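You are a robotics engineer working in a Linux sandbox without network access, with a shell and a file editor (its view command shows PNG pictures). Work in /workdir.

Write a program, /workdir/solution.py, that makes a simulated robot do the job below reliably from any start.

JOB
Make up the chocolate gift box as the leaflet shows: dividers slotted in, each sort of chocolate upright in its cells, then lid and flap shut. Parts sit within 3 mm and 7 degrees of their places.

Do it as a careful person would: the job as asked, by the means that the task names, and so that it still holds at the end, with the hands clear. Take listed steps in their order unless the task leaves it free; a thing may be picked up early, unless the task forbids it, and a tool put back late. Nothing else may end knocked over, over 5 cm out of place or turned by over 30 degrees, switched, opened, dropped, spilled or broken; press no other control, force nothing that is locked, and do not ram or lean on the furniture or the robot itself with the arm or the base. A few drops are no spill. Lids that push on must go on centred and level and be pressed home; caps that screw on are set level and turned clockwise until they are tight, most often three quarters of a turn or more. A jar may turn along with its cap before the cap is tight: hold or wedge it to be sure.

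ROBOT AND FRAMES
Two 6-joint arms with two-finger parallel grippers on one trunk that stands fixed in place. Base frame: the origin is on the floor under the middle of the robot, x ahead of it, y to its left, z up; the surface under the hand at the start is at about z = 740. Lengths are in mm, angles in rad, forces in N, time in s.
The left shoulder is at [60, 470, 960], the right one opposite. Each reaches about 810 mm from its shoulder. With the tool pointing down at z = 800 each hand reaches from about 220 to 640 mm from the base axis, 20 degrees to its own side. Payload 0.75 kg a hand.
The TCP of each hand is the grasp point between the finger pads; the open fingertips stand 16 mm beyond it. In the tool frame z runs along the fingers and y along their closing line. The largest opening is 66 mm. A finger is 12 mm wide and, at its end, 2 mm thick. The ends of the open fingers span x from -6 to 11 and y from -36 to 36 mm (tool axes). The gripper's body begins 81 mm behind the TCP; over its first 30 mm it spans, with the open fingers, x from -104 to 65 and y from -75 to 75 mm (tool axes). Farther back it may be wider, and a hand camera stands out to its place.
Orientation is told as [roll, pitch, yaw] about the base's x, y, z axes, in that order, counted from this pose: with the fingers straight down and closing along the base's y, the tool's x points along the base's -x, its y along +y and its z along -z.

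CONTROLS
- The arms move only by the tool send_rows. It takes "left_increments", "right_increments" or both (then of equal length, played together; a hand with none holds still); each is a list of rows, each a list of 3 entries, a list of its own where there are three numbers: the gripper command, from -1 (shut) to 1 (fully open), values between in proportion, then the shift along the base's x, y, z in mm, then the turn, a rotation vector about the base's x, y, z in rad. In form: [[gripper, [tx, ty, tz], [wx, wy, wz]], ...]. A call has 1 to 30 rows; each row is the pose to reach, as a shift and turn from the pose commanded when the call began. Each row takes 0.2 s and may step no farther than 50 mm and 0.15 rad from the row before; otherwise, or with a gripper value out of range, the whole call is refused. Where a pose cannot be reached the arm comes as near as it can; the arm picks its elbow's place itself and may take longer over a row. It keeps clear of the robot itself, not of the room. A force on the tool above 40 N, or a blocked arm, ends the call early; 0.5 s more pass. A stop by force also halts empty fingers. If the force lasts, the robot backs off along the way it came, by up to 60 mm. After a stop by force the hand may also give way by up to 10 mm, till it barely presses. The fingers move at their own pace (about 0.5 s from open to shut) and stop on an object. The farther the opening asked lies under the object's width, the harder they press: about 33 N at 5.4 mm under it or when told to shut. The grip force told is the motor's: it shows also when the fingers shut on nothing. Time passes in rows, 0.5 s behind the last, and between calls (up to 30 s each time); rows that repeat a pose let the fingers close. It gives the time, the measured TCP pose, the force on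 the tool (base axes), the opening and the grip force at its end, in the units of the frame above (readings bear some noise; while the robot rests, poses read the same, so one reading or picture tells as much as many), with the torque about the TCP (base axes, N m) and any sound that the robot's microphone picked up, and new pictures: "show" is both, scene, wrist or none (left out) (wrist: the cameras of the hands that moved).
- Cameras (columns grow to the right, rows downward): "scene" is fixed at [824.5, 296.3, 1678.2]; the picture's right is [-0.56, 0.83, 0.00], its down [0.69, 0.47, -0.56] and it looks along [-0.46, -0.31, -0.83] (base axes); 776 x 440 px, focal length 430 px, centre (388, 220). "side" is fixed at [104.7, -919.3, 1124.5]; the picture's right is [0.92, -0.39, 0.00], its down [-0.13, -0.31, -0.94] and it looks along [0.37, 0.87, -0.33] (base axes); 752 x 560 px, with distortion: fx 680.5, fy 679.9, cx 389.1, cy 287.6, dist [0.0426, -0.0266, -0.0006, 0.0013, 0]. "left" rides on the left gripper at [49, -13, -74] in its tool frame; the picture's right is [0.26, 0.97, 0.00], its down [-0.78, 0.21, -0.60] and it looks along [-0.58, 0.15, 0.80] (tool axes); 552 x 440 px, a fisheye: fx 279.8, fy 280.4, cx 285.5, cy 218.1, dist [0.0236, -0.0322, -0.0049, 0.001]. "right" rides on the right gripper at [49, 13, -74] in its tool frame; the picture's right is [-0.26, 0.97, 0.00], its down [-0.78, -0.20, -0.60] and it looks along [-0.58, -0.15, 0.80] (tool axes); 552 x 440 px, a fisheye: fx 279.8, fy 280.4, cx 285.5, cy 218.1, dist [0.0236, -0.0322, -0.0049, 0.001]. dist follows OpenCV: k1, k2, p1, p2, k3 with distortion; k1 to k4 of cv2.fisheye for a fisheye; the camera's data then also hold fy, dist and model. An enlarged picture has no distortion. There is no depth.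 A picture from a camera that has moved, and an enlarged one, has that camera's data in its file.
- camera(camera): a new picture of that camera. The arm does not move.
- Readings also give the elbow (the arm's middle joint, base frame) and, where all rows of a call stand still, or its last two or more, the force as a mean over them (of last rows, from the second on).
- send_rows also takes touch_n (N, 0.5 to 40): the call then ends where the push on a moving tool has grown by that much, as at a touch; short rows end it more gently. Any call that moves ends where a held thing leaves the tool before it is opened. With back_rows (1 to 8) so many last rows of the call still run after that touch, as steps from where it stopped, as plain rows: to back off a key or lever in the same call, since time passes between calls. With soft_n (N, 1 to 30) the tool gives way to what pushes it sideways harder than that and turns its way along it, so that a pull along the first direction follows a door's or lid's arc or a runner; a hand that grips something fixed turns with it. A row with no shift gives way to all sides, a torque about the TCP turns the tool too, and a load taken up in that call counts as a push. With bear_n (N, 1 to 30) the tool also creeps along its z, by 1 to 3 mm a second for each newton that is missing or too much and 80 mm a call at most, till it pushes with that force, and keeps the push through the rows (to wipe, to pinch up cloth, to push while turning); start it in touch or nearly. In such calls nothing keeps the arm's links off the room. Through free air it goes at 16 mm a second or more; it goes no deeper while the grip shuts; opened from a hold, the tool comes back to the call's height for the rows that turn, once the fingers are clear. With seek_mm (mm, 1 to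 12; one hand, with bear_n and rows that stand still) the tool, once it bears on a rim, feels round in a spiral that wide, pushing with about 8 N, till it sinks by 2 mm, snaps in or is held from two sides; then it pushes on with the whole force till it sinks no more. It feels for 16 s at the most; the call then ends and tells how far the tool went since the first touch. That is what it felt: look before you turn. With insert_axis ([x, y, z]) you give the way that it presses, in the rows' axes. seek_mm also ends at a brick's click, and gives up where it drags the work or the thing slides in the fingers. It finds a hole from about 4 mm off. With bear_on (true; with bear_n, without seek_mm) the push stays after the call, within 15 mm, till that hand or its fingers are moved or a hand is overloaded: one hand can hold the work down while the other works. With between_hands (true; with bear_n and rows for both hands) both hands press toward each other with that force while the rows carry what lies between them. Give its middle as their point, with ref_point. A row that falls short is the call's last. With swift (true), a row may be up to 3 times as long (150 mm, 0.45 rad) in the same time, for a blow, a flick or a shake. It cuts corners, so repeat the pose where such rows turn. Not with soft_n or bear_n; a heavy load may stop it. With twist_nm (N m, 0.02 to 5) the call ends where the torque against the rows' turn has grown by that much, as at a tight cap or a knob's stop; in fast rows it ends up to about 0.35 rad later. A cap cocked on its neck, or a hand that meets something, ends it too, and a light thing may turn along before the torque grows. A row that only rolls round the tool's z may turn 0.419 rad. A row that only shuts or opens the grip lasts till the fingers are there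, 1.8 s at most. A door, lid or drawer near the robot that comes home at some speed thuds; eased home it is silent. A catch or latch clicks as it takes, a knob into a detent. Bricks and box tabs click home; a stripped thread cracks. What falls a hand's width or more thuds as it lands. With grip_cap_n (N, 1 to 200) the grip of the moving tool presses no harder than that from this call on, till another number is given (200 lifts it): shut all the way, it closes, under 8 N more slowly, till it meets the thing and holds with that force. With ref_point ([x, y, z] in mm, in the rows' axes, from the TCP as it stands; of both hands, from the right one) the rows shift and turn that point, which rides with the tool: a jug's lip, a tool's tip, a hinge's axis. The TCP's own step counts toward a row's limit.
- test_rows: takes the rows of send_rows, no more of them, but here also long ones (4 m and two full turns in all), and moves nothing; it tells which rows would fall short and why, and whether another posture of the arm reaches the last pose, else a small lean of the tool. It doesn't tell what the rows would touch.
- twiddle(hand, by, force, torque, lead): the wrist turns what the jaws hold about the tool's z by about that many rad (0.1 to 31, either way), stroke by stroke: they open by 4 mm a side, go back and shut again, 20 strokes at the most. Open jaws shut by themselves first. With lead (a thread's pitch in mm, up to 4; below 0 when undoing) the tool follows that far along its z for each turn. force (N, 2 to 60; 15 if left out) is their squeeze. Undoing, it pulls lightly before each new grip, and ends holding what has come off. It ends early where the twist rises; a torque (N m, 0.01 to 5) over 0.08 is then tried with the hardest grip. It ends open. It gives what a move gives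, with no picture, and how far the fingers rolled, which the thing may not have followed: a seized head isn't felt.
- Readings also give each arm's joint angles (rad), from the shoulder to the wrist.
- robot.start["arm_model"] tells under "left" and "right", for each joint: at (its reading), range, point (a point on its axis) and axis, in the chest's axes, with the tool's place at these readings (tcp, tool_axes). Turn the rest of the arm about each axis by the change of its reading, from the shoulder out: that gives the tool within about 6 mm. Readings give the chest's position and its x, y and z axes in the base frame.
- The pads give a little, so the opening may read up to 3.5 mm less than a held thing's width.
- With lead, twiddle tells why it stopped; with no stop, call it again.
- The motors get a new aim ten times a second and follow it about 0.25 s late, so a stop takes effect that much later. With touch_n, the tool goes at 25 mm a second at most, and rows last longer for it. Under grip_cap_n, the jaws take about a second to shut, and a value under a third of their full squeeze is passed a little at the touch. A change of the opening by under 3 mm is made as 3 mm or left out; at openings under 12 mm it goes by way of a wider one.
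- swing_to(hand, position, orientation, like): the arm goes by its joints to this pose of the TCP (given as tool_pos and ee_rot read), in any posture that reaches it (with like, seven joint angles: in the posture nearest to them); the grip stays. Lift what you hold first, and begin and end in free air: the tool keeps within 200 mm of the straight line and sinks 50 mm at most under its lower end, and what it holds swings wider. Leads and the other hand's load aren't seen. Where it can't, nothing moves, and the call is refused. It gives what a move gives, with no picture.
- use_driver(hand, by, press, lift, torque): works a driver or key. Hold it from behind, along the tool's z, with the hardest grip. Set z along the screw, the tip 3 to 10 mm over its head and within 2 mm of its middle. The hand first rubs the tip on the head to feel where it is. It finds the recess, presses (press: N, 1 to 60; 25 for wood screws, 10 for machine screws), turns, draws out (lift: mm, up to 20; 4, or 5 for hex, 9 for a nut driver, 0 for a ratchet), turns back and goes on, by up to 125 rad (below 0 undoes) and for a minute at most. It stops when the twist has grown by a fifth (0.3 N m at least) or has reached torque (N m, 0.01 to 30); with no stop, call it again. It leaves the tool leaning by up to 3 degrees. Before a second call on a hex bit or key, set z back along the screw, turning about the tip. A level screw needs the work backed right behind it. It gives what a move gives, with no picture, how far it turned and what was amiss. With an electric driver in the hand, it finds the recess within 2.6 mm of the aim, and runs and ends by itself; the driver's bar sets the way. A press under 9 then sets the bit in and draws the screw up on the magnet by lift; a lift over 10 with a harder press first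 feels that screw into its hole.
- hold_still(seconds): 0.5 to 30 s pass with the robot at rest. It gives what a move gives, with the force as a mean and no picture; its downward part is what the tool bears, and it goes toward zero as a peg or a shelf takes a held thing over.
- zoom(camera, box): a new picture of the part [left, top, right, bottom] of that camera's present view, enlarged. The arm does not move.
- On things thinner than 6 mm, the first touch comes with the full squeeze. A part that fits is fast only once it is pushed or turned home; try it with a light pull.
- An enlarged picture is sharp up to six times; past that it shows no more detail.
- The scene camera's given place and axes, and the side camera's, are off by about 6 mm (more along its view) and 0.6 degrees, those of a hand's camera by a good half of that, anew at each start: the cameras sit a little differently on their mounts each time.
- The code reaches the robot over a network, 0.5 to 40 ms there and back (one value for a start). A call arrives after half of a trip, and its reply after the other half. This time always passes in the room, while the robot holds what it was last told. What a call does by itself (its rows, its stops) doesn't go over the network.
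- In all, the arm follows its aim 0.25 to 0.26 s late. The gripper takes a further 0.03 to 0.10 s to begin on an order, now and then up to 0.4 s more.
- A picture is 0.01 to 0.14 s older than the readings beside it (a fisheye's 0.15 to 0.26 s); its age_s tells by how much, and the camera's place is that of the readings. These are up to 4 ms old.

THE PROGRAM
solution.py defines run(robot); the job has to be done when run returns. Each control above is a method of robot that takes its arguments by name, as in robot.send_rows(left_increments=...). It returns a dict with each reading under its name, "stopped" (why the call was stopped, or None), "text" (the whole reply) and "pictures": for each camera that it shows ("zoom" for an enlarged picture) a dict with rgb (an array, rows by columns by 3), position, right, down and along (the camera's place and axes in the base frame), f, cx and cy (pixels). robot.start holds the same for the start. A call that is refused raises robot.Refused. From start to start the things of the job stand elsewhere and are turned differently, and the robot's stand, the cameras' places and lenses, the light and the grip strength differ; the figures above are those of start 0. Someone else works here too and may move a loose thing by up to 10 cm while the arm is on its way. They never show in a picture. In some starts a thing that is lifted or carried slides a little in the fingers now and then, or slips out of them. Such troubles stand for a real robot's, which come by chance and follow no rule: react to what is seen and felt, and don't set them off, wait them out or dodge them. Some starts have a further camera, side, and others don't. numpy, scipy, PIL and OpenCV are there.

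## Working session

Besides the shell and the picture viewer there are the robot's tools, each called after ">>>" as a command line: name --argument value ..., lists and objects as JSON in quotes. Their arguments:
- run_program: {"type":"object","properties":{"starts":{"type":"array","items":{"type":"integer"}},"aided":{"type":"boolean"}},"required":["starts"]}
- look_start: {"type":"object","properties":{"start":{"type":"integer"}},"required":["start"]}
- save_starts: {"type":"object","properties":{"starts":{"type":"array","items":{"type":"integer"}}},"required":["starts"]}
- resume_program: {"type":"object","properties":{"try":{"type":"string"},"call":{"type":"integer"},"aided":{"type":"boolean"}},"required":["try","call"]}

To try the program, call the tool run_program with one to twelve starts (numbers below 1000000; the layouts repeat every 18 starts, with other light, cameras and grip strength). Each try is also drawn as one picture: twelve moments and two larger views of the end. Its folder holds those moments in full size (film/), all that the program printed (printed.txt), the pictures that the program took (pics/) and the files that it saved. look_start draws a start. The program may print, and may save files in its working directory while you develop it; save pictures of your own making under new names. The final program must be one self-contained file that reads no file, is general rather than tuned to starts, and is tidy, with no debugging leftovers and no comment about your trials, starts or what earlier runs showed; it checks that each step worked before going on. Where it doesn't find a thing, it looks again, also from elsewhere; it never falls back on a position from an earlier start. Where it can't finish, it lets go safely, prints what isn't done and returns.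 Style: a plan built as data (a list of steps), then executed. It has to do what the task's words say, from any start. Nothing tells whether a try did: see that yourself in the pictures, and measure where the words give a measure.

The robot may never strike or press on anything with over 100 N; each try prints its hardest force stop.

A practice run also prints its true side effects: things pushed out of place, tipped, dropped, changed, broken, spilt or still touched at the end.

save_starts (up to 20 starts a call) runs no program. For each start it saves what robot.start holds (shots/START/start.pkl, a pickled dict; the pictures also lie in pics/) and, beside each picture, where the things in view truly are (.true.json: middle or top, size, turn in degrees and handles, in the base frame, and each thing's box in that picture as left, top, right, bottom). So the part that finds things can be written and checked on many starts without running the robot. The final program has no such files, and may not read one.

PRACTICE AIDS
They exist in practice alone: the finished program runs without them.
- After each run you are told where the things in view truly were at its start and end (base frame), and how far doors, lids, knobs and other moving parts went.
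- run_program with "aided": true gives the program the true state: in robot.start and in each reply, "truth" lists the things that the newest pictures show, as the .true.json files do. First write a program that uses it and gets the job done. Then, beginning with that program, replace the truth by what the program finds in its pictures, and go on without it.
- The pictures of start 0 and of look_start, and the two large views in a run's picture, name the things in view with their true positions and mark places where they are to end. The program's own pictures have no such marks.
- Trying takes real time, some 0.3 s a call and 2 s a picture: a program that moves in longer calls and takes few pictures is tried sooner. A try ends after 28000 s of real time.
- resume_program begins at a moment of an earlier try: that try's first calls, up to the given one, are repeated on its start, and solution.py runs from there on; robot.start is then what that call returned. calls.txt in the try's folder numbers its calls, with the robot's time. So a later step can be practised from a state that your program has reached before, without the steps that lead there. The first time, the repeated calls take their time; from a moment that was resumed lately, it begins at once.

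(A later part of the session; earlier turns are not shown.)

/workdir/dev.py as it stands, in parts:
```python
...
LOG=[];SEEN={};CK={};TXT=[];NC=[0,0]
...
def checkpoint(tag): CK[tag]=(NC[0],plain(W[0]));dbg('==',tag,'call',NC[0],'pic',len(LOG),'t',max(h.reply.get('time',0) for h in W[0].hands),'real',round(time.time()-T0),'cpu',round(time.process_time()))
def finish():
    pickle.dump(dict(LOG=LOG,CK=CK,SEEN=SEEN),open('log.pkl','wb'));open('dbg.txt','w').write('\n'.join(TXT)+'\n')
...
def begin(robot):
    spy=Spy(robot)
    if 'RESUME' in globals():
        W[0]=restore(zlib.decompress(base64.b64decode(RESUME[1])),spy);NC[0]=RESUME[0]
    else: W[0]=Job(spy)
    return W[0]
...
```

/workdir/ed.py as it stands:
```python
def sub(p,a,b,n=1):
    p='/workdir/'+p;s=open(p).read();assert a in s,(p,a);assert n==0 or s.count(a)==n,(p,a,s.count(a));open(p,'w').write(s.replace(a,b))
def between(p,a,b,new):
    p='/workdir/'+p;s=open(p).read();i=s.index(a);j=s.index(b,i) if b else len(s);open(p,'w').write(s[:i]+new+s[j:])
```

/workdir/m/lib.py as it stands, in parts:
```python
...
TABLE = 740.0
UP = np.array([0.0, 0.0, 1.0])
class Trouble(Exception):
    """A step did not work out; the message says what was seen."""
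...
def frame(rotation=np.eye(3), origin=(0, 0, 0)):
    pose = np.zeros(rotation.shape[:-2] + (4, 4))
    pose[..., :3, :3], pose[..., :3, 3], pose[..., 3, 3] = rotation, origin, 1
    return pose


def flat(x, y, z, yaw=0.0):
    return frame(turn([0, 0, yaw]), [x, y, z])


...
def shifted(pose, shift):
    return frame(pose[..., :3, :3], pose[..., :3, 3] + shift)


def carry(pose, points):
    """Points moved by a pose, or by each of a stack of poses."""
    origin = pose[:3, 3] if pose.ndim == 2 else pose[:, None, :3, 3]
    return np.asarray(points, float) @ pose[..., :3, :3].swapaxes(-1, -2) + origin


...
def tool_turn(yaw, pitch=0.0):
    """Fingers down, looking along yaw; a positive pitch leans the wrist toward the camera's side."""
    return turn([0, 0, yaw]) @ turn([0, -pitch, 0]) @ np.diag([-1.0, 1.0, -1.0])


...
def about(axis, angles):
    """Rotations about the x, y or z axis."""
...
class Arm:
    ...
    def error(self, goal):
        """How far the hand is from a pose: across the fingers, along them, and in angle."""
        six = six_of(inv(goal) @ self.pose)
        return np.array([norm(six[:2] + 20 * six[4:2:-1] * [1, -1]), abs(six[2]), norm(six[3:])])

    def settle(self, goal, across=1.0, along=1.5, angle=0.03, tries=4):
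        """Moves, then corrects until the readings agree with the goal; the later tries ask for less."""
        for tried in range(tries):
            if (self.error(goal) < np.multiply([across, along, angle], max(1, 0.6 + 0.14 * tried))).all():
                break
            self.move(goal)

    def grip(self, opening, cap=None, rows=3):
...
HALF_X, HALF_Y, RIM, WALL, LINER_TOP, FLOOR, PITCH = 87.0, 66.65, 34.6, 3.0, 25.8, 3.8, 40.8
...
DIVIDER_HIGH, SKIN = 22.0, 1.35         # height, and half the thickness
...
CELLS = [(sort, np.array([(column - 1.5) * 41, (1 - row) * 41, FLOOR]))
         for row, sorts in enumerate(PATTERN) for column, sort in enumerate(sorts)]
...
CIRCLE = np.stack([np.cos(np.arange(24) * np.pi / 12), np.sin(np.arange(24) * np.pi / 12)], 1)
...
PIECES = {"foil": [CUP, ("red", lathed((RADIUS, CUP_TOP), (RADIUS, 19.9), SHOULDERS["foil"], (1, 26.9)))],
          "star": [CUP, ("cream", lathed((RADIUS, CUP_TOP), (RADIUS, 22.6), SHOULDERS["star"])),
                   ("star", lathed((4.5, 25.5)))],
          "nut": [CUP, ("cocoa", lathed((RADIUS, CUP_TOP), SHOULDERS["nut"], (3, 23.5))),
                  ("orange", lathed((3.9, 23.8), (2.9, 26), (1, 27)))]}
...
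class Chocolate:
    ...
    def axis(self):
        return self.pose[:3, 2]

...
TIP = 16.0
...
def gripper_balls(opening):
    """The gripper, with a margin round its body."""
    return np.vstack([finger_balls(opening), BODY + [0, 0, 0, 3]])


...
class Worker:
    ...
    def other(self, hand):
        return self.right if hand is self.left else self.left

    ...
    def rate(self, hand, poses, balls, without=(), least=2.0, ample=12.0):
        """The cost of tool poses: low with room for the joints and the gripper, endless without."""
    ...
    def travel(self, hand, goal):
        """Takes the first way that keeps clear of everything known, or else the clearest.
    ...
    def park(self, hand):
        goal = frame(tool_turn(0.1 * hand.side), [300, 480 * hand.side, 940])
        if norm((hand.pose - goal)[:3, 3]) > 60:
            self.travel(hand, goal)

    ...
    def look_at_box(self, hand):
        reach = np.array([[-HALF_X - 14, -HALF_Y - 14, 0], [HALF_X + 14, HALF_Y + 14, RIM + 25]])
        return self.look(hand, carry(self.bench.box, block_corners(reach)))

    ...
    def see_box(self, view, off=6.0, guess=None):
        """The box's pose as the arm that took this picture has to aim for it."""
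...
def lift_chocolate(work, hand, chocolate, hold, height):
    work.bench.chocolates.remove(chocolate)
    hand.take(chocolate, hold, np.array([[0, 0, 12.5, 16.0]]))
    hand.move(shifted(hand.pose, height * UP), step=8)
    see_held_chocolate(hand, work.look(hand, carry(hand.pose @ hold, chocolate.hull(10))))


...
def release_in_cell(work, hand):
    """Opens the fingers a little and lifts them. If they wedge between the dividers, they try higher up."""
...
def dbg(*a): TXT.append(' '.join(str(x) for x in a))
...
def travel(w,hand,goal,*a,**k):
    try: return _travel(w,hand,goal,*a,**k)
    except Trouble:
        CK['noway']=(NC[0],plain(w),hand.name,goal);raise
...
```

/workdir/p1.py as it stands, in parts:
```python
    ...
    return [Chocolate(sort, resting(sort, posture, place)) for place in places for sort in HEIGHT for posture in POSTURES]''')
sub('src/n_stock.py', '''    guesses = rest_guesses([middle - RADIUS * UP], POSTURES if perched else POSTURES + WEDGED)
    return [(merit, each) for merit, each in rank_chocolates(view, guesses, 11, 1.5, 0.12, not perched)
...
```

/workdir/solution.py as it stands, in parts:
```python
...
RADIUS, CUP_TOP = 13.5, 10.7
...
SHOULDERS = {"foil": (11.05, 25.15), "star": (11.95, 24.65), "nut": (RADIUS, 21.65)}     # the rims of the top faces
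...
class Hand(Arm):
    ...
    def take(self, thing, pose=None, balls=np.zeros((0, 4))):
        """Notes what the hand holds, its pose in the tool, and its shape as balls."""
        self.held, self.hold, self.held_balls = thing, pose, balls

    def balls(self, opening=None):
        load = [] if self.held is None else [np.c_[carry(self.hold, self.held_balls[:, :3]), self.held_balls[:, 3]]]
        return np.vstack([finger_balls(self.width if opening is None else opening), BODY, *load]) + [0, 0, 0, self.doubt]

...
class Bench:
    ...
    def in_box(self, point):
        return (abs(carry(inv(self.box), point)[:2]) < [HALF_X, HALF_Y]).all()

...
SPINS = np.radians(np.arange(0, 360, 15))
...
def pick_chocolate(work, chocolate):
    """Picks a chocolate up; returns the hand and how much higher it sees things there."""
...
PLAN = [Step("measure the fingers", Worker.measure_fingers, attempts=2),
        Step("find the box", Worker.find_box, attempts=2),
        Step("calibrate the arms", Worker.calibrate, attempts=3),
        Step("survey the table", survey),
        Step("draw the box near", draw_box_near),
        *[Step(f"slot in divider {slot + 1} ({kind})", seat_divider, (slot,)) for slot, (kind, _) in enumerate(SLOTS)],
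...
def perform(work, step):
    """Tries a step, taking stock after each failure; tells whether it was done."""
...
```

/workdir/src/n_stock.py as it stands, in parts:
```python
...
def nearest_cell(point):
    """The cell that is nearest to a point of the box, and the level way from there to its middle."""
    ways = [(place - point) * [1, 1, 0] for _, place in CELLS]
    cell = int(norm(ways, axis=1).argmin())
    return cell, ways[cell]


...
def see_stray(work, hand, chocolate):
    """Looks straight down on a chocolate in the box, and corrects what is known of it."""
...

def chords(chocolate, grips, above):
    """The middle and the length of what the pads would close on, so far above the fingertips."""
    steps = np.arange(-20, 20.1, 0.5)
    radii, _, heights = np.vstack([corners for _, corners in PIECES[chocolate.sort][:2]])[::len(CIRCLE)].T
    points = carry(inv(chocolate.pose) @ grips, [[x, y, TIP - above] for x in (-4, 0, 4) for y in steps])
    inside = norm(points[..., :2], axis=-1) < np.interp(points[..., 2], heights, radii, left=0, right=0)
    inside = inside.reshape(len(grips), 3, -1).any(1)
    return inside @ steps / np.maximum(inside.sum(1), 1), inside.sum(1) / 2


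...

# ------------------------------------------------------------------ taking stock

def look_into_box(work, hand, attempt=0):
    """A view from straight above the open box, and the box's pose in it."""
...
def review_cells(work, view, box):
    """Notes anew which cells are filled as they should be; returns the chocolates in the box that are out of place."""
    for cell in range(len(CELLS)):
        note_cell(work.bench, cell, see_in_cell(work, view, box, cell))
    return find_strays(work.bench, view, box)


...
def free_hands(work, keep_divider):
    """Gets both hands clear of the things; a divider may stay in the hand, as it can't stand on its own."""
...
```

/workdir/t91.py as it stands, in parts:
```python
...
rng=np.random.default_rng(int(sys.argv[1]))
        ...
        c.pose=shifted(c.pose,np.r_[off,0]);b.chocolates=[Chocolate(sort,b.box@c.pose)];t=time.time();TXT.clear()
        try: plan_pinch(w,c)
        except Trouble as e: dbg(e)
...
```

```bash
cd /workdir && python3 - <<'EOF'
from ed import *
between('src/n_stock.py', 'def chords(chocolate, grips, above):', '# ------------------------------------------------------------------ taking stock', '''def chords(chocolate, tools, above):
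    """The middle and the length of what the pads would close on, so far above the fingertips."""
    steps = np.arange(-20, 20.1, 0.5)
    radii, _, heights = np.vstack([corners for _, corners in PIECES[chocolate.sort][:2]])[::len(CIRCLE)].T
    points = carry(inv(chocolate.pose) @ tools, [[x, y, TIP - above] for x in (-4, 0, 4) for y in steps])
    inside = norm(points[..., :2], axis=-1) < np.interp(points[..., 2], heights, radii, left=0, right=0)
    inside = inside.reshape(len(tools), 3, -1).any(1)
    return inside @ steps / np.maximum(inside.sum(1), 1), inside.sum(1) / 2


def pinches(chocolate):
    """Ways to pinch a chocolate from above: tool poses, the widths that they meet, and whether they can bear it."""
    sides = 24 if abs(chocolate.axis[2]) > 0.7 else 4
    spins = np.arctan2(chocolate.axis[1], chocolate.axis[0]) + np.arange(sides) * 2 * np.pi / sides
    turns = np.array([tool_turn(spin, lean) @ about(0, cant) for spin in spins
                      for lean, cant in ((0, 0), (-0.25, 0), (0.25, 0), (0, -0.13), (0, 0.13))])
    tools = np.vstack([frame(turns, chocolate.middle + high * UP) @ flat(aside, 0, -TIP)
                       for high in np.arange(0, 10.6, 1.5) for aside in (-3, 0, 3)])
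    (middles, widths), (_, higher_up) = chords(chocolate, tools, 0), chords(chocolate, tools, 4.5)
    tools, some = shifted(tools, middles[:, None] * tools[:, :3, 1]), widths > 16
    return tools[some], np.maximum(widths, higher_up)[some], (widths - higher_up < 4.1)[some]


def plan_pinch(work, chocolate):
    """The best pinch whose fingertips stay inside the cell or well over the dividers, so that they can't catch one.

    Returns the hand, the tool pose, the opening, the width that it meets, and whether it can bear the chocolate.
    """
    box, options = work.bench.box, []
    place = CELLS[nearest_cell(carry(inv(box), chocolate.middle))[0]][1]
    tools, widths, firm = pinches(chocolate)
    aside = carry(tools, [TIP * UP])[:, 0] - chocolate.middle
    base = 5 * ~firm + 6 * np.arccos(-tools[:, 2, 2]) + norm(aside[:, :2], axis=1) / 6 + aside[:, 2] / 5
    for hand, opening in product(work.hands, np.arange(22, 39, 1.5)):
        tips = carry(inv(box) @ tools, [[x, side * (opening / 2 + 1.7), TIP] for x in (-5, 5) for side in (-1, 1)])
        safe = ((abs(tips - place)[..., :2].max(2) < PITCH / 2 - SKIN) | (tips[..., 2] > LINER_TOP + 3.5)).all(1)
        able = np.flatnonzero(safe & (opening > widths + 2 * firm - 0.5) & (opening < widths + 11))
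        if len(able):
            cost = (base[able] + 3 * np.maximum(1 - (opening - widths[able]) / 6, 0) ** 2
                    + work.rate(hand, tools[able], gripper_balls(opening), [chocolate, "hand"], least=-0.3, ample=2.5))
            best = able[cost.argmin()]
            options.append((cost.min(), hand, tools[best], opening, widths[best], firm[best]))
    cost, *pinch = min(options, key=lambda option: option[0], default=[np.inf])
    if not np.isfinite(cost):
        raise Trouble(f"the fingers have no room to pinch the {chocolate.sort} chocolate")
    dbg("   pinch", round(cost, 1), pinch[0].name, pinch[1][:3, 3] + TIP * pinch[1][:3, 2] - chocolate.middle, pinch[1][:3, 2], 'along', abs(pinch[1][:3, 1] @ chocolate.axis).round(1), *pinch[2:])
    return pinch


def pick_stray(work, chocolate):
    """Picks a chocolate out of the box. While the fingers get only its crest, they draw it to the middle of its cell."""
    bench = work.bench
    for _ in range(4):
        see_stray(work, work.right, chocolate)
        hand, tool, opening, width, firm = plan_pinch(work, chocolate)
        grip, (_, way) = inv(bench.box) @ tool, nearest_cell(carry(inv(bench.box), chocolate.middle))
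        work.park(work.other(hand))
        hand.opening = opening
        work.travel(hand, shifted(tool, 34 * UP))
        box = work.see_box(work.look_at_box(hand))
        hand.settle(box @ shifted(grip, 11 * UP), across=0.7, along=2, tries=7)
        hand.settle(box @ grip, across=0.8, along=0.8, tries=3)
        reached = hand.error(box @ grip)[:2].max() < 2
        hand.grip(0, cap=5, rows=9)
        dbg("   pinched", hand.width, reached, hand.error(box @ grip))
        if firm and reached and abs(hand.width + 1 - width) < 3:
            lift_chocolate(work, hand, chocolate, inv(tool) @ chocolate.pose, 42)
            return hand, (box[2, 3] - TABLE) * UP
        if hand.width > 12:
            hand.settle(box @ shifted(grip, way), across=0.6, along=2, tries=4)
        release_in_cell(work, hand)
    raise Trouble(f"the {chocolate.sort} chocolate can't be pinched")


''')
sub('t91.py','plan_pinch(w,c)','plan_pinch(w,b.chocolates[0])')
EOF
python3 t91.py 0 30 | cut -c1-150
```

```text
10 star lie [-0.1  1. ] [-4.4 -5.7] |    pinch 7.1 right [ 0.   0.  10.5] [ 0.  0. -1.] along 0.0 25.0 19.5 False 0.1
10 star lie [-0.1  1. ] [0.4 1.3] |    pinch 2.5 right [-0.1 -0.2  7.5] [ 0.  0. -1.] along 1.0 29.5 25.0 True 0.4
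11 nut up [0. 0.] [4.3 0. ] |    pinch 7.2 right [ 0.   0.  10.5] [ 0.  0. -1.] along 0.0 23.5 17.5 False 1.0
11 nut up [0. 0.] [-2.3 -0.2] |    pinch 5.3 right [2.9 0.8 4.5] [ 0.  0. -1.] along 0.0 29.5 26.5 True 1.3
9 nut down [ 0. -0.] [-4.3  4.3] |    pinch 3.8 left [ 0.8 -2.9  7.5] [ 0.  0. -1.] along 0.0 31.0 27.5 True 0.4
9 nut down [ 0. -0.] [ 1.  -0.1] |    pinch 2.1 right [0.  0.  7.5] [ 0.  0. -1.] along 0.0 32.5 27.5 True 2.0
0 foil lie [-1. -0.] [ 5.1 -4.4] |    pinch 7.3 left [ 0.   0.  10.5] [ 0.  0. -1.] along 0.0 25.0 20.5 False 0.1
0 foil lie [-1. -0.] [-0.7 -0.9] |    pinch 4.5 right [ 0.7 -0.3  7.5] [ 0.1  0.2 -1. ] along 1.0 29.5 26.0 True 0.3
4 nut down [ 0. -0.] [-4.3  4.2] |    pinch 4.2 left [ 0.8 -2.9  7.5] [ 0.  0. -1.] along 0.0 31.0 27.5 True 0.3
4 nut down [ 0. -0.] [0.5 0.2] |    pinch 1.7 left [0.  0.  7.5] [ 0.  0. -1.] along 0.0 32.5 27.5 True 1.9
4 foil lie [0. 1.] [-4.2  0. ] |    pinch 2.6 left [-0.4 -0.6  7.5] [ 0.  0. -1.] along 1.0 29.5 26.0 True 0.3
4 foil lie [0. 1.] [-1.3  1.5] |    pinch 2.6 left [-0.4 -0.6  7.5] [ 0.  0. -1.] along 1.0 29.5 26.0 True 0.4
8 star lie [-0.  1.] [4.2 0. ] |    pinch 2.3 left [-0.1 -0.2  7.5] [ 0.  0. -1.] along 1.0 29.5 25.0 True 0.4
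8 star lie [-0.  1.] [2.  1.8] |    pinch 2.6 left [-0.1 -0.2  7.5] [ 0.  0. -1.] along 1.0 29.5 25.0 True 0.4
4 nut lie [-0.1 -1. ] [-4.5  0. ] |    pinch 1.9 left [0.4 0.6 7.5] [ 0.  0. -1.] along 1.0 28.0 23.0 True 0.4
4 nut lie [-0.1 -1. ] [-1.3  0.4] |    pinch 2.2 left [0.4 0.6 7.5] [ 0.  0. -1.] along 1.0 28.0 23.0 True 0.5
10 star down [ 0. -0.] [-4.2 -4.2] |    pinch 4.7 right [2.8 0.8 6.8] [-0.2 -0.1 -1. ] along 0.0 31.0 27.5 True 0.2
10 star down [ 0. -0.] [-1.2  1.7] |    pinch 3.1 right [ 0.8 -2.9  7.5] [ 0.  0. -1.] along 0.0 31.0 27.5 True 1.2
7 star down [ 0. -0.] [ 0.  -4.2] |    pinch 3.7 right [0.  0.  7.5] [ 0.  0. -1.] along 0.0 31.0 27.5 True 0.6
7 star down [ 0. -0.] [ 0.6 -2.2] |    pinch 3.5 right [-0.8  2.9  7.5] [ 0.  0. -1.] along 0.0 31.0 27.5 True 0.8
6 star up [0. 0.] [4.3 0. ] |    pinch 3.2 left [0.1 0.2 7.5] [ 0.  0. -1.] along 0.0 29.5 27.0 True 1.1
6 star up [0. 0.] [0.6 1.8] |    pinch 3.1 left [-2.9 -0.8  7.5] [ 0.  0. -1.] along 0.0 31.0 26.5 True 1.8
4 nut up [0. 0.] [ 0.  -4.2] |    pinch 5.7 left [-0.8  2.9  3. ] [-0.1 -0.  -1. ] along 0.1 29.5 27.5 True 1.3
4 nut up [0. 0.] [ 0.2 -0.6] |    pinch 3.1 left [0.  0.  4.5] [ 0.  0. -1.] along 0.0 31.0 26.5 True 2.5
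0 star lie [-1.   0.1] [0. 0.] |    pinch 3.8 left [-2.3  1.7  8.2] [-0.2  0.1 -1. ] along 0.0 28.0 22.5 True 0.4
0 star lie [-1.   0.1] [ 1.3 -0.8] |    pinch 3.7 right [ 0.2 -0.1  9. ] [ 0.1  0.2 -1. ] along 1.0 29.5 25.0 True 0.3
8 nut down [ 0. -0.] [-4.3  0. ] |    pinch 3.6 left [0.  0.  7.5] [ 0.  0. -1.] along 0.0 31.0 27.5 True 1.1
8 nut down [ 0. -0.] [0.2 1. ] |    pinch 2.0 left [0.  0.  7.5] [ 0.  0. -1.] along 0.0 32.5 27.5 True 1.9
4 nut lie [-0.1 -1. ] [4.2 5.4] |    pinch 7.2 left [ 0.   0.  10.5] [ 0.  0. -1.] along 0.0 25.0 19.5 False 0.1
4 nut lie [-0.1 -1. ] [ 1.  -0.2] |    pinch 1.7 left [0.3 0.4 7.5] [ 0.  0. -1.] along 1.0 28.0 22.5 True 0.5
5 star up [0. 0.] [-4.3 -4.2] |    pinch 4.1 left [2.9 0.8 7.5] [ 0.  0. -1.] along 0.0 29.5 26.5 True 0.2
5 star up [0. 0.] [-2.3  0.4] |    pinch 3.1 left [-0.1 -0.2  7.5] [ 0.  0. -1.] along 0.0 29.5 27.0 True 1.8
11 nut lie [ 1. -0.] [-7.   4.2] |    pinch 7.3 right [ 0.   0.  10.5] [ 0.  0. -1.] along 0.0 25.0 19.5 False 0.1
11 nut lie [ 1. -0.] [-0.8  1.4] |    pinch 1.7 right [-0.4  0.2  6. ] [ 0.  0. -1.] along 1.0 26.5 22.5 True 0.3
7 foil up [0. 0.] [0. 0.] |    pinch 2.5 right [ 0.1 -0.2  6. ] [ 0.  0. -1.] along 0.0 31.0 27.0 True 1.8
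7 foil up [0. 0.] [ 0.1 -1.4] |    pinch 2.7 right [0.2 0.1 6. ] [ 0.  0. -1.] along 0.0 31.0 27.0 True 1.5
2 nut lie [ 1.  -0.1] [0.  4.2] |    pinch 3.5 right [-0.4  0.3  7.5] [ 0.2  0.2 -1. ] along 1.0 26.5 22.5 True 0.2
2 nut lie [ 1.  -0.1] [-1. -1.] |    pinch 3.9 right [-0.6  0.5  9. ] [ 0.2  0.2 -1. ] along 1.0 26.5 22.0 True 0.3
5 foil lie [-0.1  1. ] [ 0.  -3.9] |    pinch 3.9 left [0.  0.  4.5] [ 0.  0. -1.] along 0.0 29.5 27.5 True 0.2
5 foil lie [-0.1  1. ] [1.4 1.2] |    pinch 2.7 left [-0.3 -0.7  7.5] [ 0.  0. -1.] along 1.0 29.5 26.0 True 0.4
2 star lie [ 0. -1.] [0.  6.1] |    pinch 6.3 right [-1.3 -2.6  3.8] [ 0.1  0.2 -1. ] along 0.0 29.5 26.5 True 0.2
2 star lie [ 0. -1.] [0.4 0.3] |    pinch 2.9 left [0.1 0.2 7.5] [ 0.1  0.1 -1. ] along 1.0 29.5 25.0 True 0.3
9 star down [ 0. -0.] [-4.3  4.3] |    pinch 4.3 left [ 0.8 -2.9  7.5] [ 0.  0. -1.] along 0.0 32.5 27.5 True 0.2
9 star down [ 0. -0.] [-0.3  0.1] |    pinch 2.1 right [0.  0.  7.5] [ 0.  0. -1.] along 0.0 32.5 27.5 True 2.0
11 nut up [0. 0.] [-4.3  0. ] |    pinch 6.6 right [ 1.5 -2.5  5.2] [ 0.1 -0.2 -1. ] along 0.0 29.5 26.5 True 0.9
11 nut up [0. 0.] [-0.1 -1.2] |    pinch 5.0 right [0.  0.  4.5] [ 0.  0. -1.] along 0.0 29.5 27.5 True 1.5
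3 star lie [-0. -1.] [-4.3  6.2] |    pinch 8.9 right [ 0.   0.  10.5] [ 0.1  0.2 -1. ] along 0.0 25.0 19.5 False 0.1
3 star lie [-0. -1.] [ 1.8 -0. ] |    pinch 4.2 right [0.1 0.2 7.5] [ 0.1  0.1 -1. ] along 1.0 29.5 25.0 True 0.2
1 star up [0. 0.] [-4.3  4.3] |    pinch 4.8 left [ 0.8 -2.8  6.8] [-0.1  0.2 -1. ] along 0.0 31.0 26.5 True 0.2
1 star up [0. 0.] [0.  0.9] |    pinch 3.4 left [ 0.1 -0.2  7.5] [ 0.  0. -1.] along 0.0 32.5 27.0 True 1.8
3 nut lie [-0. -1.] [ 0. -4.] |    pinch 4.0 left [0.4 0.6 7.5] [ 0.  0. -1.] along 1.0 26.5 23.0 True 0.2
3 nut lie [-0. -1.] [-1.9 -0.2] |    pinch 3.7 right [0.2 0.4 7.6] [ 0.1  0.1 -1. ] along 1.0 28.0 23.5 True 0.3
1 nut lie [-1.  -0.1] [-4.   4.2] |    pinch 4.4 right [ 0.7 -0.3  9. ] [ 0.1  0.2 -1. ] along 1.0 26.5 22.0 True 0.1
1 nut lie [-1.  -0.1] [ 0.5 -0.5] |    pinch 3.9 right [ 0.9 -0.4  9. ] [ 0.1  0.2 -1. ] along 1.0 26.5 22.5 True 0.4
8 foil up [0. 0.] [ 4.3 -4.3] |    pinch 4.3 right [-0.8  2.9  6. ] [ 0.  0. -1.] along 0.0 29.5 26.5 True 0.5
8 foil up [0. 0.] [ 1.1 -0.1] |    pinch 2.3 right [0. 0. 6.] [ 0.  0. -1.] along 0.0 31.0 26.5 True 2.8
6 nut up [0. 0.] [0.  4.2] |    pinch 4.6 right [-1.5 -2.6  4.5] [ 0.  0. -1.] along 0.0 29.5 26.5 True 1.3
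6 nut up [0. 0.] [ 0.6 -0.7] |    pinch 3.6 left [0.  0.  4.5] [ 0.  0. -1.] along 0.0 29.5 26.5 True 2.4
7 star down [ 0. -0.] [-4.3 -4.2] |    pinch 4.3 right [2.9 0.8 7.5] [ 0.  0. -1.] along 0.0 32.5 27.5 True 0.2
7 star down [ 0. -0.] [ 2.8 -0.5] |    pinch 3.8 right [0.  0.  7.5] [ 0.  0. -1.] along 0.0 29.5 27.5 True 0.7
185
```

```bash
cd /workdir && python3 - <<'EOF'
from ed import *
sub('src/n_stock.py', '''    radii, _, heights = np.vstack([corners for _, corners in PIECES[chocolate.sort][:2]])[::len(CIRCLE)].T
''', '''    radii, heights = np.transpose([(13.25, 0), (14.8, CUP_TOP), (RADIUS, 21), SHOULDERS[chocolate.sort]])
''')
sub('src/n_stock.py', '''        hand.grip(0, cap=5, rows=9)
        dbg("   pinched"''', '''        hand.grip(0 if firm else width - 3, cap=5, rows=9)
        dbg("   pinched"''')
EOF
python3 t91.py 1 14 | cut -c1-150
cat > e21.py <<'EOF'
Job=Worker
def inbox_truth(robot,w):
    T=robot.camera(camera='scene')['truth'];NC[0]+=1;P=w.bench.box;B=[t for t in T if 'box' in t['name']]
    return ('box',B[0]['centre'] if B else None,'divz',[t['centre'][2] for t in T if 'divider' in t['name'] and t['centre'][2]>756],
      [(t['name'][:3],carry(inv(P),t['centre']).round().astype(int).tolist(),t['tilt']) for t in T if t['name'].endswith('chocolate') and w.bench.in_box(np.array(t['centre'])) and all(norm(carry(P,e.middle)-t['centre'])>8 for e in w.bench.packed.values())])
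def run(robot):
    w=begin(robot);b=w.bench;rng=np.random.default_rng(int(abs(robot.start['left_tool_pos'][0])*10))
    try:
        if 'RESUME' not in globals():
            for step in PLAN[:10+NPACK]:
                if not perform(w,step): return
        checkpoint('ready');hand=None
        for k in range(NDROP):
            try:
                if hand is None or hand.held is None:
                    if not b.chocolates: break
                    c=min(b.chocolates,key=lambda e:-round(e.axis[2])+norm(e.middle-b.box[:3,3])/1000)
                    hand,rise=pick_chocolate(w,c)
                p=carry(b.box,[rng.uniform(-68,68),rng.uniform(-50,40),0])
                opts=frame(np.array([tool_turn(y,rng.uniform(-.6,.6)) for y in SPINS]),p+rng.uniform(72,95)*UP)
                w.travel(hand,opts[(w.rate(hand,opts,hand.balls())+rng.uniform(0,2,len(opts))).argmin()])
                sort=hand.held.sort;hand.grip(50);hand.take(None);n=len(b.packed)
                checkpoint(f'drop{k}')
                for attempt in range(3):
                    try:
                        if attempt: free_hands(w,False)
                        v,box=look_into_box(w,w.right,attempt)
                        dbg('DROP' if not attempt else 'again',k,sort,inbox_truth(robot,w))
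                        strays=review_cells(w,v,box)
                        if not strays: dbg('RESULT',k,'no stray; packed',n,len(b.packed),inbox_truth(robot,w));break
                        b.chocolates=strays+[e for e in b.chocolates if not b.in_box(e.middle)]
                        hand,rise=pick_stray(w,strays[0])
                        b.chocolates=[e for e in b.chocolates if not b.in_box(e.middle)]
                        dbg('RESULT',k,'picked at',attempt,inbox_truth(robot,w));break
                    except Trouble as t: dbg('!!',t,'pic',len(LOG))
                else:
                    dbg('RESULT',k,'FAILED',inbox_truth(robot,w));return
            except Trouble as t:
                dbg('!! outer',t);free_hands(w,False)
                if c in b.chocolates: b.chocolates.remove(c)
    finally: finish()
EOF
echo "NPACK=1;NDROP=9" > r.py; ./mk.sh dev.py e21.py r.py && python3 -m py_compile solution.py
```

```text
5 star up [0. 0.] [0. 0.] |    pinch 2.0 left [0.  0.  7.5] [ 0.  0. -1.] along 0.0 32.5 27.5 True 2.7
5 star up [0. 0.] [ 0.4 -0.5] |    pinch 2.2 right [0.  0.  7.5] [ 0.  0. -1.] along 0.0 32.5 27.5 True 2.4
3 star up [0. 0.] [ 0.  -4.2] |    pinch 5.0 left [-0.8  2.9  7.5] [ 0.  0. -1.] along 0.0 31.0 27.5 True 0.6
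3 star up [0. 0.] [-0.7 -0.2] |    pinch 3.1 left [0.  0.  7.5] [ 0.  0. -1.] along 0.0 32.5 27.5 True 1.2
1 foil lie [-0.  1.] [4.2 5.6] |    pinch 8.7 left [-0.8 -1.5 10.3] [ 0.1  0.1 -1. ] along 1.0 28.0 24.0 False 0.1
1 foil lie [-0.  1.] [-0.3  0. ] |    pinch 2.6 left [-0.5 -0.9  7.5] [ 0.  0. -1.] along 1.0 31.0 25.5 True 0.4
0 foil lie [-0.1  1. ] [-4.6  0. ] |    pinch 3.1 left [-0.4 -0.9  7.5] [ 0.  0. -1.] along 1.0 31.0 25.5 True 0.2
0 foil lie [-0.1  1. ] [-0.2 -0.4] |    pinch 3.0 left [-0.4 -0.9  7.5] [ 0.  0. -1.] along 1.0 29.5 25.5 True 0.3
8 foil lie [-0. -1.] [ 4.2 -5.6] |    pinch 7.3 right [ 0.   0.  10.5] [ 0.  0. -1.] along 0.0 25.0 20.5 False 0.1
8 foil lie [-0. -1.] [-0.4  2. ] |    pinch 3.6 left [0.5 0.9 7.6] [ 0.1  0.1 -1. ] along 1.0 28.0 25.5 True 0.4
9 nut lie [ 1.  -0.1] [0.  4.2] |    pinch 1.9 right [0.8 3.1 6. ] [ 0.  0. -1.] along 1.0 26.5 21.5 True 0.4
9 nut lie [ 1.  -0.1] [ 0.1 -1.2] |    pinch 1.9 right [-1.1  0.7  6. ] [ 0.  0. -1.] along 1.0 26.5 22.0 True 0.6
2 star down [ 0. -0.] [4.3 4.3] |    pinch 5.0 left [-2.8 -0.8  6.8] [ 0.2  0.1 -1. ] along 0.0 31.0 27.5 True 0.2
2 star down [ 0. -0.] [ 0.  -0.5] |    pinch 2.2 left [0.  0.  7.5] [ 0.  0. -1.] along 0.0 32.5 27.5 True 1.4
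6 nut lie [-1. -0.] [ 0.  -4.3] |    pinch 1.6 right [ 0.9 -0.5  6. ] [ 0.  0. -1.] along 1.0 26.5 21.5 True 0.4
6 nut lie [-1. -0.] [-0.5  0.9] |    pinch 1.7 right [ 0.9 -0.5  4.5] [ 0.  0. -1.] along 1.0 26.5 22.0 True 0.5
2 nut up [0. 0.] [4.3 4.3] |    pinch 5.4 left [-2.8 -0.8  5.3] [ 0.2  0.1 -1. ] along 0.0 31.0 27.5 True 0.3
2 nut up [0. 0.] [0.1 0.3] |    pinch 5.2 left [0. 0. 6.] [ 0.2  0.1 -1. ] along 0.0 31.0 27.5 True 1.5
3 nut lie [ 0. -1.] [4.3 6.8] |    pinch 10.6 right [ 0.   0.  10.5] [ 0.1  0.2 -1. ] along 0.0 23.5 20.5 False 0.1
3 nut lie [ 0. -1.] [ 0.8 -1.6] |    pinch 3.2 left [0.5 0.9 9. ] [ 0.  0. -1.] along 1.0 28.0 21.5 True 0.3
10 foil lie [0. 1.] [-4.2  5.6] |    pinch 7.3 right [ 0.   0.  10.5] [ 0.  0. -1.] along 0.0 25.0 20.5 False 0.1
10 foil lie [0. 1.] [0.3 0.9] |    pinch 2.6 right [-0.5 -0.9  7.5] [ 0.  0. -1.] along 1.0 29.5 25.5 True 0.5
5 nut down [ 0. -0.] [-4.3 -4.2] |    pinch 3.9 left [2.9 0.8 7.5] [ 0.  0. -1.] along 0.0 31.0 27.5 True 0.4
5 nut down [ 0. -0.] [ 0.2 -1.6] |    pinch 2.6 right [0.  0.  7.5] [ 0.  0. -1.] along 0.0 31.0 27.5 True 1.7
10 nut lie [1.  0.1] [ 4.  -4.2] |    pinch 2.5 right [-0.9  0.4  9. ] [ 0.  0. -1.] along 1.0 26.5 21.5 True 0.2
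10 nut lie [1.  0.1] [0.4 0.5] |    pinch 1.6 right [-0.9  0.4  6. ] [ 0.  0. -1.] along 1.0 26.5 22.0 True 0.5
8 foil lie [0. 1.] [-4.2  5.6] |    pinch 8.0 right [ 1.1 -0.6  8.8] [-0.1  0.1 -1. ] along 0.0 28.0 23.0 False 0.1
8 foil lie [0. 1.] [-2.3 -0.1] |    pinch 2.9 right [-0.4 -0.7  7.5] [ 0.  0. -1.] along 1.0 28.0 25.0 True 0.4
163
```

>>> run_program --starts '[301,303,224,309,316,310]' --aided true

```text
start 301: the program ran to its end; ended at 667 s after 328 calls; force stops 0; side effects: none; picture: runs/049_start301/film.png
truly, at the start (base frame, mm): chocolate gift box middle [368.0, 20.0, 757.0], turned -40.0 degrees; long divider middle [494.0, 324.0, 766.0], turned -84.0 degrees; long divider middle [452.0, 320.0, 766.0], turned -84.0 degrees; short divider middle [410.0, 315.0, 766.0], turned -84.0 degrees; short divider middle [368.0, 311.0, 766.0], turned -84.0 degrees; short divider middle [327.0, 307.0, 766.0], turned -84.0 degrees; foiled chocolate middle [400.0, -239.0, 768.0], turned -90.0 degrees; star chocolate middle [272.0, -287.0, 752.0], turned -108.0 degrees; nut chocolate middle [350.0, -396.0, 767.0], turned -146.0 degrees; star chocolate middle [299.0, -198.0, 767.0], turned -169.0 degrees; nut chocolate middle [464.0, -177.0, 767.0], turned -90.0 degrees; foiled chocolate middle [538.0, -363.0, 753.0], turned -89.0 degrees; foiled chocolate middle [453.0, -377.0, 768.0], turned -163.0 degrees; nut chocolate middle [382.0, -295.0, 767.0], turned -98.0 degrees; star chocolate middle [262.0, -364.0, 753.0], turned -99.0 degrees; nut chocolate middle [538.0, -232.0, 753.0], turned -90.0 degrees
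truly, at the end (base frame, mm): chocolate gift box middle [344.0, 25.0, 757.0], turned -32.0 degrees; long divider middle [333.0, 7.0, 755.0], turned -32.0 degrees; long divider middle [355.0, 42.0, 755.0], turned -32.0 degrees; short divider middle [310.0, 46.0, 755.0], turned -122.0 degrees; short divider middle [344.0, 25.0, 755.0], turned 58.0 degrees; short divider middle [378.0, 3.0, 755.0], turned 58.0 degrees; foiled chocolate middle [400.0, -239.0, 768.0], turned -90.0 degrees; star chocolate middle [272.0, -287.0, 752.0], turned -108.0 degrees; nut chocolate middle [350.0, -396.0, 767.0], turned -146.0 degrees; star chocolate middle [292.0, 62.0, 757.0], turned -143.0 degrees; nut chocolate middle [464.0, -177.0, 767.0], turned -90.0 degrees; foiled chocolate middle [538.0, -363.0, 753.0], turned -89.0 degrees; foiled chocolate middle [453.0, -377.0, 768.0], turned -163.0 degrees; nut chocolate middle [382.0, -295.0, 767.0], turned -98.0 degrees; star chocolate middle [262.0, -364.0, 753.0], turned -99.0 degrees; nut chocolate middle [538.0, -232.0, 753.0], turned -90.0 degrees

start 303: the program ran to its end; ended at 1998 s after 892 calls; force stops 0; side effects: none; picture: runs/049_start303/film.png
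truly, at the start (base frame, mm): chocolate gift box middle [398.0, 46.0, 757.0], turned -166.0 degrees; long divider middle [485.0, 337.0, 766.0], turned -91.0 degrees; long divider middle [443.0, 337.0, 766.0], turned -91.0 degrees; short divider middle [401.0, 338.0, 766.0], turned -91.0 degrees; short divider middle [359.0, 338.0, 766.0], turned -91.0 degrees; short divider middle [317.0, 339.0, 766.0], turned -91.0 degrees; foiled chocolate middle [380.0, -390.0, 753.0], turned -178.0 degrees; star chocolate middle [458.0, -232.0, 767.0], turned 12.0 degrees; nut chocolate middle [407.0, -309.0, 767.0], turned -127.0 degrees; star chocolate middle [336.0, -127.0, 767.0], turned -90.0 degrees; nut chocolate middle [388.0, -182.0, 767.0], turned 57.0 degrees; foiled chocolate middle [272.0, -361.0, 753.0], turned 172.0 degrees; foiled chocolate middle [507.0, -320.0, 768.0], turned -20.0 degrees; nut chocolate middle [540.0, -249.0, 752.0], turned -1.0 degrees; star chocolate middle [325.0, -221.0, 767.0], turned 53.0 degrees; nut chocolate middle [427.0, -32.0, 752.0], turned -87.0 degrees
truly, at the end (base frame, mm): chocolate gift box middle [326.0, 80.0, 757.0], turned -33.0 degrees; long divider middle [315.0, 63.0, 755.0], turned -33.0 degrees; long divider middle [337.0, 97.0, 755.0], turned -33.0 degrees; short divider middle [292.0, 102.0, 755.0], turned -123.0 degrees; short divider middle [326.0, 80.0, 755.0], turned 57.0 degrees; short divider middle [360.0, 58.0, 755.0], turned 57.0 degrees; foiled chocolate middle [380.0, -390.0, 753.0], turned -178.0 degrees; star chocolate middle [458.0, -232.0, 767.0], turned 12.0 degrees; nut chocolate middle [407.0, -309.0, 767.0], turned -127.0 degrees; star chocolate middle [332.0, 126.0, 756.0], turned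 74.0 degrees; nut chocolate middle [363.0, 104.0, 756.0], turned -87.0 degrees; foiled chocolate middle [272.0, -361.0, 753.0], turned 172.0 degrees; foiled chocolate middle [507.0, -320.0, 768.0], turned -20.0 degrees; nut chocolate middle [540.0, -249.0, 752.0], turned -1.0 degrees; star chocolate middle [289.0, 147.0, 757.0], turned 57.0 degrees; nut chocolate middle [427.0, -32.0, 752.0], turned -87.0 degrees

start 224: the program ran to its end; ended at 1750 s after 780 calls; force stops 0; side effects: chocolates sweet is still touched; picture: runs/049_start224/film.png
truly, at the start (base frame, mm): chocolate gift box middle [402.0, 124.0, 757.0], turned 48.0 degrees; long divider middle [529.0, 446.0, 766.0], turned -84.0 degrees; long divider middle [487.0, 441.0, 766.0], turned -84.0 degrees; short divider middle [445.0, 437.0, 766.0], turned -84.0 degrees; short divider middle [403.0, 433.0, 766.0], turned -84.0 degrees; short divider middle [362.0, 429.0, 766.0], turned -84.0 degrees; foiled chocolate middle [508.0, -94.0, 768.0], turned -161.0 degrees; star chocolate middle [531.0, -261.0, 767.0], turned -179.0 degrees; nut chocolate middle [576.0, -263.0, 752.0], turned 145.0 degrees; star chocolate middle [475.0, -348.0, 753.0], turned 175.0 degrees; nut chocolate middle [558.0, -77.0, 767.0], turned 38.0 degrees; foiled chocolate middle [320.0, -257.0, 753.0], turned -32.0 degrees; foiled chocolate middle [587.0, -210.0, 753.0], turned 63.0 degrees; nut chocolate middle [548.0, -148.0, 767.0], turned -82.0 degrees; star chocolate middle [468.0, -234.0, 767.0], turned 12.0 degrees; nut chocolate middle [403.0, -7.0, 753.0], turned 7.0 degrees
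truly, at the end (base frame, mm): chocolate gift box middle [341.0, 88.0, 757.0], turned -23.0 degrees; long divider middle [333.0, 69.0, 755.0], turned -23.0 degrees; long divider middle [348.0, 106.0, 755.0], turned -23.0 degrees; short divider middle [303.0, 103.0, 755.0], turned -113.0 degrees; short divider middle [341.0, 88.0, 755.0], turned -113.0 degrees; short divider middle [378.0, 72.0, 755.0], turned -113.0 degrees; foiled chocolate middle [508.0, -94.0, 768.0], turned -161.0 degrees; star chocolate middle [531.0, -261.0, 767.0], turned -179.0 degrees; nut chocolate middle [576.0, -263.0, 752.0], turned 145.0 degrees; star chocolate middle [475.0, -348.0, 753.0], turned 175.0 degrees; nut chocolate middle [558.0, -77.0, 767.0], turned 38.0 degrees; foiled chocolate middle [320.0, -257.0, 753.0], turned -32.0 degrees; foiled chocolate middle [587.0, -210.0, 753.0], turned 63.0 degrees; nut chocolate middle [548.0, -148.0, 767.0], turned -82.0 degrees; star chocolate middle [468.0, -234.0, 767.0], turned 12.0 degrees; nut chocolate middle [414.0, -7.0, 753.0], turned 5.0 degrees

start 309: the program ran to its end; ended at 941 s after 459 calls; force stops 0; side effects: chocolates sweet is still touched; picture: runs/049_start309/film.png
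truly, at the start (base frame, mm): chocolate gift box middle [481.0, 5.0, 757.0], turned 111.0 degrees; long divider middle [594.0, 266.0, 766.0], turned -92.0 degrees; long divider middle [552.0, 268.0, 766.0], turned -92.0 degrees; short divider middle [510.0, 269.0, 766.0], turned -92.0 degrees; short divider middle [468.0, 271.0, 766.0], turned -92.0 degrees; short divider middle [426.0, 272.0, 766.0], turned -92.0 degrees; foiled chocolate middle [397.0, -148.0, 768.0], turned -178.0 degrees; star chocolate middle [499.0, -271.0, 767.0], turned 63.0 degrees; nut chocolate middle [360.0, -411.0, 752.0], turned 116.0 degrees; star chocolate middle [446.0, -157.0, 767.0], turned -104.0 degrees; nut chocolate middle [440.0, -241.0, 767.0], turned -76.0 degrees; foiled chocolate middle [558.0, -252.0, 768.0], turned -48.0 degrees; foiled chocolate middle [367.0, -311.0, 753.0], turned 113.0 degrees; nut chocolate middle [479.0, -350.0, 767.0], turned 162.0 degrees; star chocolate middle [650.0, -240.0, 753.0], turned 105.0 degrees; nut chocolate middle [618.0, -432.0, 753.0], turned -163.0 degrees
truly, at the end (base frame, mm): chocolate gift box middle [335.0, 26.0, 757.0], turned -20.0 degrees; long divider middle [328.0, 7.0, 755.0], turned -20.0 degrees; long divider middle [342.0, 45.0, 755.0], turned -20.0 degrees; short divider middle [297.0, 40.0, 755.0], turned -110.0 degrees; short divider middle [335.0, 26.0, 755.0], turned 70.0 degrees; short divider middle [373.0, 13.0, 755.0], turned 70.0 degrees; foiled chocolate middle [291.0, 85.0, 757.0], turned -18.0 degrees; star chocolate middle [499.0, -271.0, 767.0], turned 63.0 degrees; nut chocolate middle [360.0, -411.0, 752.0], turned 116.0 degrees; star chocolate middle [404.0, 48.0, 756.0], turned 174.0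 degrees; nut chocolate middle [440.0, -241.0, 767.0], turned -76.0 degrees; foiled chocolate middle [558.0, -252.0, 768.0], turned -48.0 degrees; foiled chocolate middle [367.0, -311.0, 753.0], turned 113.0 degrees; nut chocolate middle [479.0, -350.0, 767.0], turned 162.0 degrees; star chocolate middle [650.0, -240.0, 753.0], turned 105.0 degrees; nut chocolate middle [618.0, -432.0, 753.0], turned -163.0 degrees

start 316: the program ran to its end; ended at 1155 s after 562 calls; force stops 0; side effects: none; picture: runs/049_start316/film.png
truly, at the start (base frame, mm): chocolate gift box middle [432.0, 30.0, 757.0], turned 27.0 degrees; long divider middle [543.0, 342.0, 766.0], turned -89.0 degrees; long divider middle [501.0, 341.0, 766.0], turned -89.0 degrees; short divider middle [459.0, 340.0, 766.0], turned -89.0 degrees; short divider middle [417.0, 340.0, 766.0], turned -89.0 degrees; short divider middle [375.0, 339.0, 766.0], turned -89.0 degrees; foiled chocolate middle [508.0, -224.0, 768.0], turned 177.0 degrees; star chocolate middle [533.0, -324.0, 767.0], turned -126.0 degrees; nut chocolate middle [345.0, -296.0, 767.0], turned 11.0 degrees; star chocolate middle [392.0, -144.0, 767.0], turned -89.0 degrees; nut chocolate middle [442.0, -178.0, 767.0], turned 42.0 degrees; foiled chocolate middle [386.0, -392.0, 768.0], turned 56.0 degrees; foiled chocolate middle [483.0, -372.0, 768.0], turned -180.0 degrees; nut chocolate middle [593.0, -279.0, 753.0], turned -94.0 degrees; star chocolate middle [292.0, -288.0, 752.0], turned -83.0 degrees; nut chocolate middle [604.0, -155.0, 753.0], turned 89.0 degrees
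truly, at the end (base frame, mm): chocolate gift box middle [356.0, 21.0, 757.0], turned -29.0 degrees; long divider middle [347.0, 3.0, 755.0], turned -29.0 degrees; long divider middle [366.0, 38.0, 755.0], turned -29.0 degrees; short divider middle [321.0, 40.0, 755.0], turned -119.0 degrees; short divider middle [357.0, 21.0, 755.0], turned -119.0 degrees; short divider middle [392.0, 1.0, 755.0], turned -119.0 degrees; foiled chocolate middle [508.0, -224.0, 768.0], turned 177.0 degrees; star chocolate middle [533.0, -324.0, 767.0], turned -126.0 degrees; nut chocolate middle [345.0, -296.0, 767.0], turned 11.0 degrees; star chocolate middle [358.0, 66.0, 756.0], turned -29.0 degrees; nut chocolate middle [324.0, 88.0, 758.0], turned -159.0 degrees; foiled chocolate middle [386.0, -392.0, 768.0], turned 56.0 degrees; foiled chocolate middle [483.0, -372.0, 768.0], turned -180.0 degrees; nut chocolate middle [593.0, -279.0, 753.0], turned -94.0 degrees; star chocolate middle [292.0, -288.0, 752.0], turned -83.0 degrees; nut chocolate middle [604.0, -155.0, 753.0], turned 89.0 degrees

start 310: the program ran to its end; ended at 1773 s after 829 calls; force stops 0; side effects: chocolates sweet is still touched; picture: runs/049_start310/film.png
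truly, at the start (base frame, mm): chocolate gift box middle [446.0, 55.0, 757.0], turned -23.0 degrees; long divider middle [578.0, 360.0, 766.0], turned -106.0 degrees; long divider middle [538.0, 371.0, 766.0], turned -106.0 degrees; short divider middle [497.0, 382.0, 766.0], turned -106.0 degrees; short divider middle [457.0, 393.0, 766.0], turned -106.0 degrees; short divider middle [416.0, 405.0, 766.0], turned -106.0 degrees; foiled chocolate middle [403.0, -204.0, 768.0], turned -19.0 degrees; star chocolate middle [362.0, -267.0, 752.0], turned 88.0 degrees; nut chocolate middle [349.0, -356.0, 752.0], turned -25.0 degrees; star chocolate middle [477.0, -86.0, 767.0], turned -133.0 degrees; nut chocolate middle [618.0, -92.0, 767.0], turned -173.0 degrees; foiled chocolate middle [614.0, -243.0, 768.0], turned -171.0 degrees; foiled chocolate middle [474.0, -302.0, 768.0], turned -90.0 degrees; nut chocolate middle [543.0, -291.0, 767.0], turned -3.0 degrees; star chocolate middle [423.0, -310.0, 767.0], turned 119.0 degrees; nut chocolate middle [532.0, -109.0, 767.0], turned 79.0 degrees
truly, at the end (base frame, mm): chocolate gift box middle [351.0, 24.0, 757.0], turned -30.0 degrees; long divider middle [341.0, 6.0, 755.0], turned 150.0 degrees; long divider middle [361.0, 41.0, 755.0], turned 150.0 degrees; short divider middle [316.0, 44.0, 755.0], turned 60.0 degrees; short divider middle [351.0, 23.0, 755.0], turned 60.0 degrees; short divider middle [386.0, 3.0, 755.0], turned 60.0 degrees; foiled chocolate middle [403.0, -204.0, 768.0], turned -19.0 degrees; star chocolate middle [362.0, -267.0, 752.0], turned 88.0 degrees; nut chocolate middle [349.0, -356.0, 752.0], turned -25.0 degrees; star chocolate middle [351.0, 71.0, 756.0], turned -12.0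 degrees; nut chocolate middle [618.0, -93.0, 767.0], turned -173.0 degrees; foiled chocolate middle [614.0, -244.0, 768.0], turned -171.0 degrees; foiled chocolate middle [474.0, -302.0, 768.0], turned -90.0 degrees; nut chocolate middle [543.0, -291.0, 767.0], turned -3.0 degrees; star chocolate middle [423.0, -310.0, 767.0], turned 119.0 degrees; nut chocolate middle [280.0, 22.0, 796.0], turned -28.0 degrees
```

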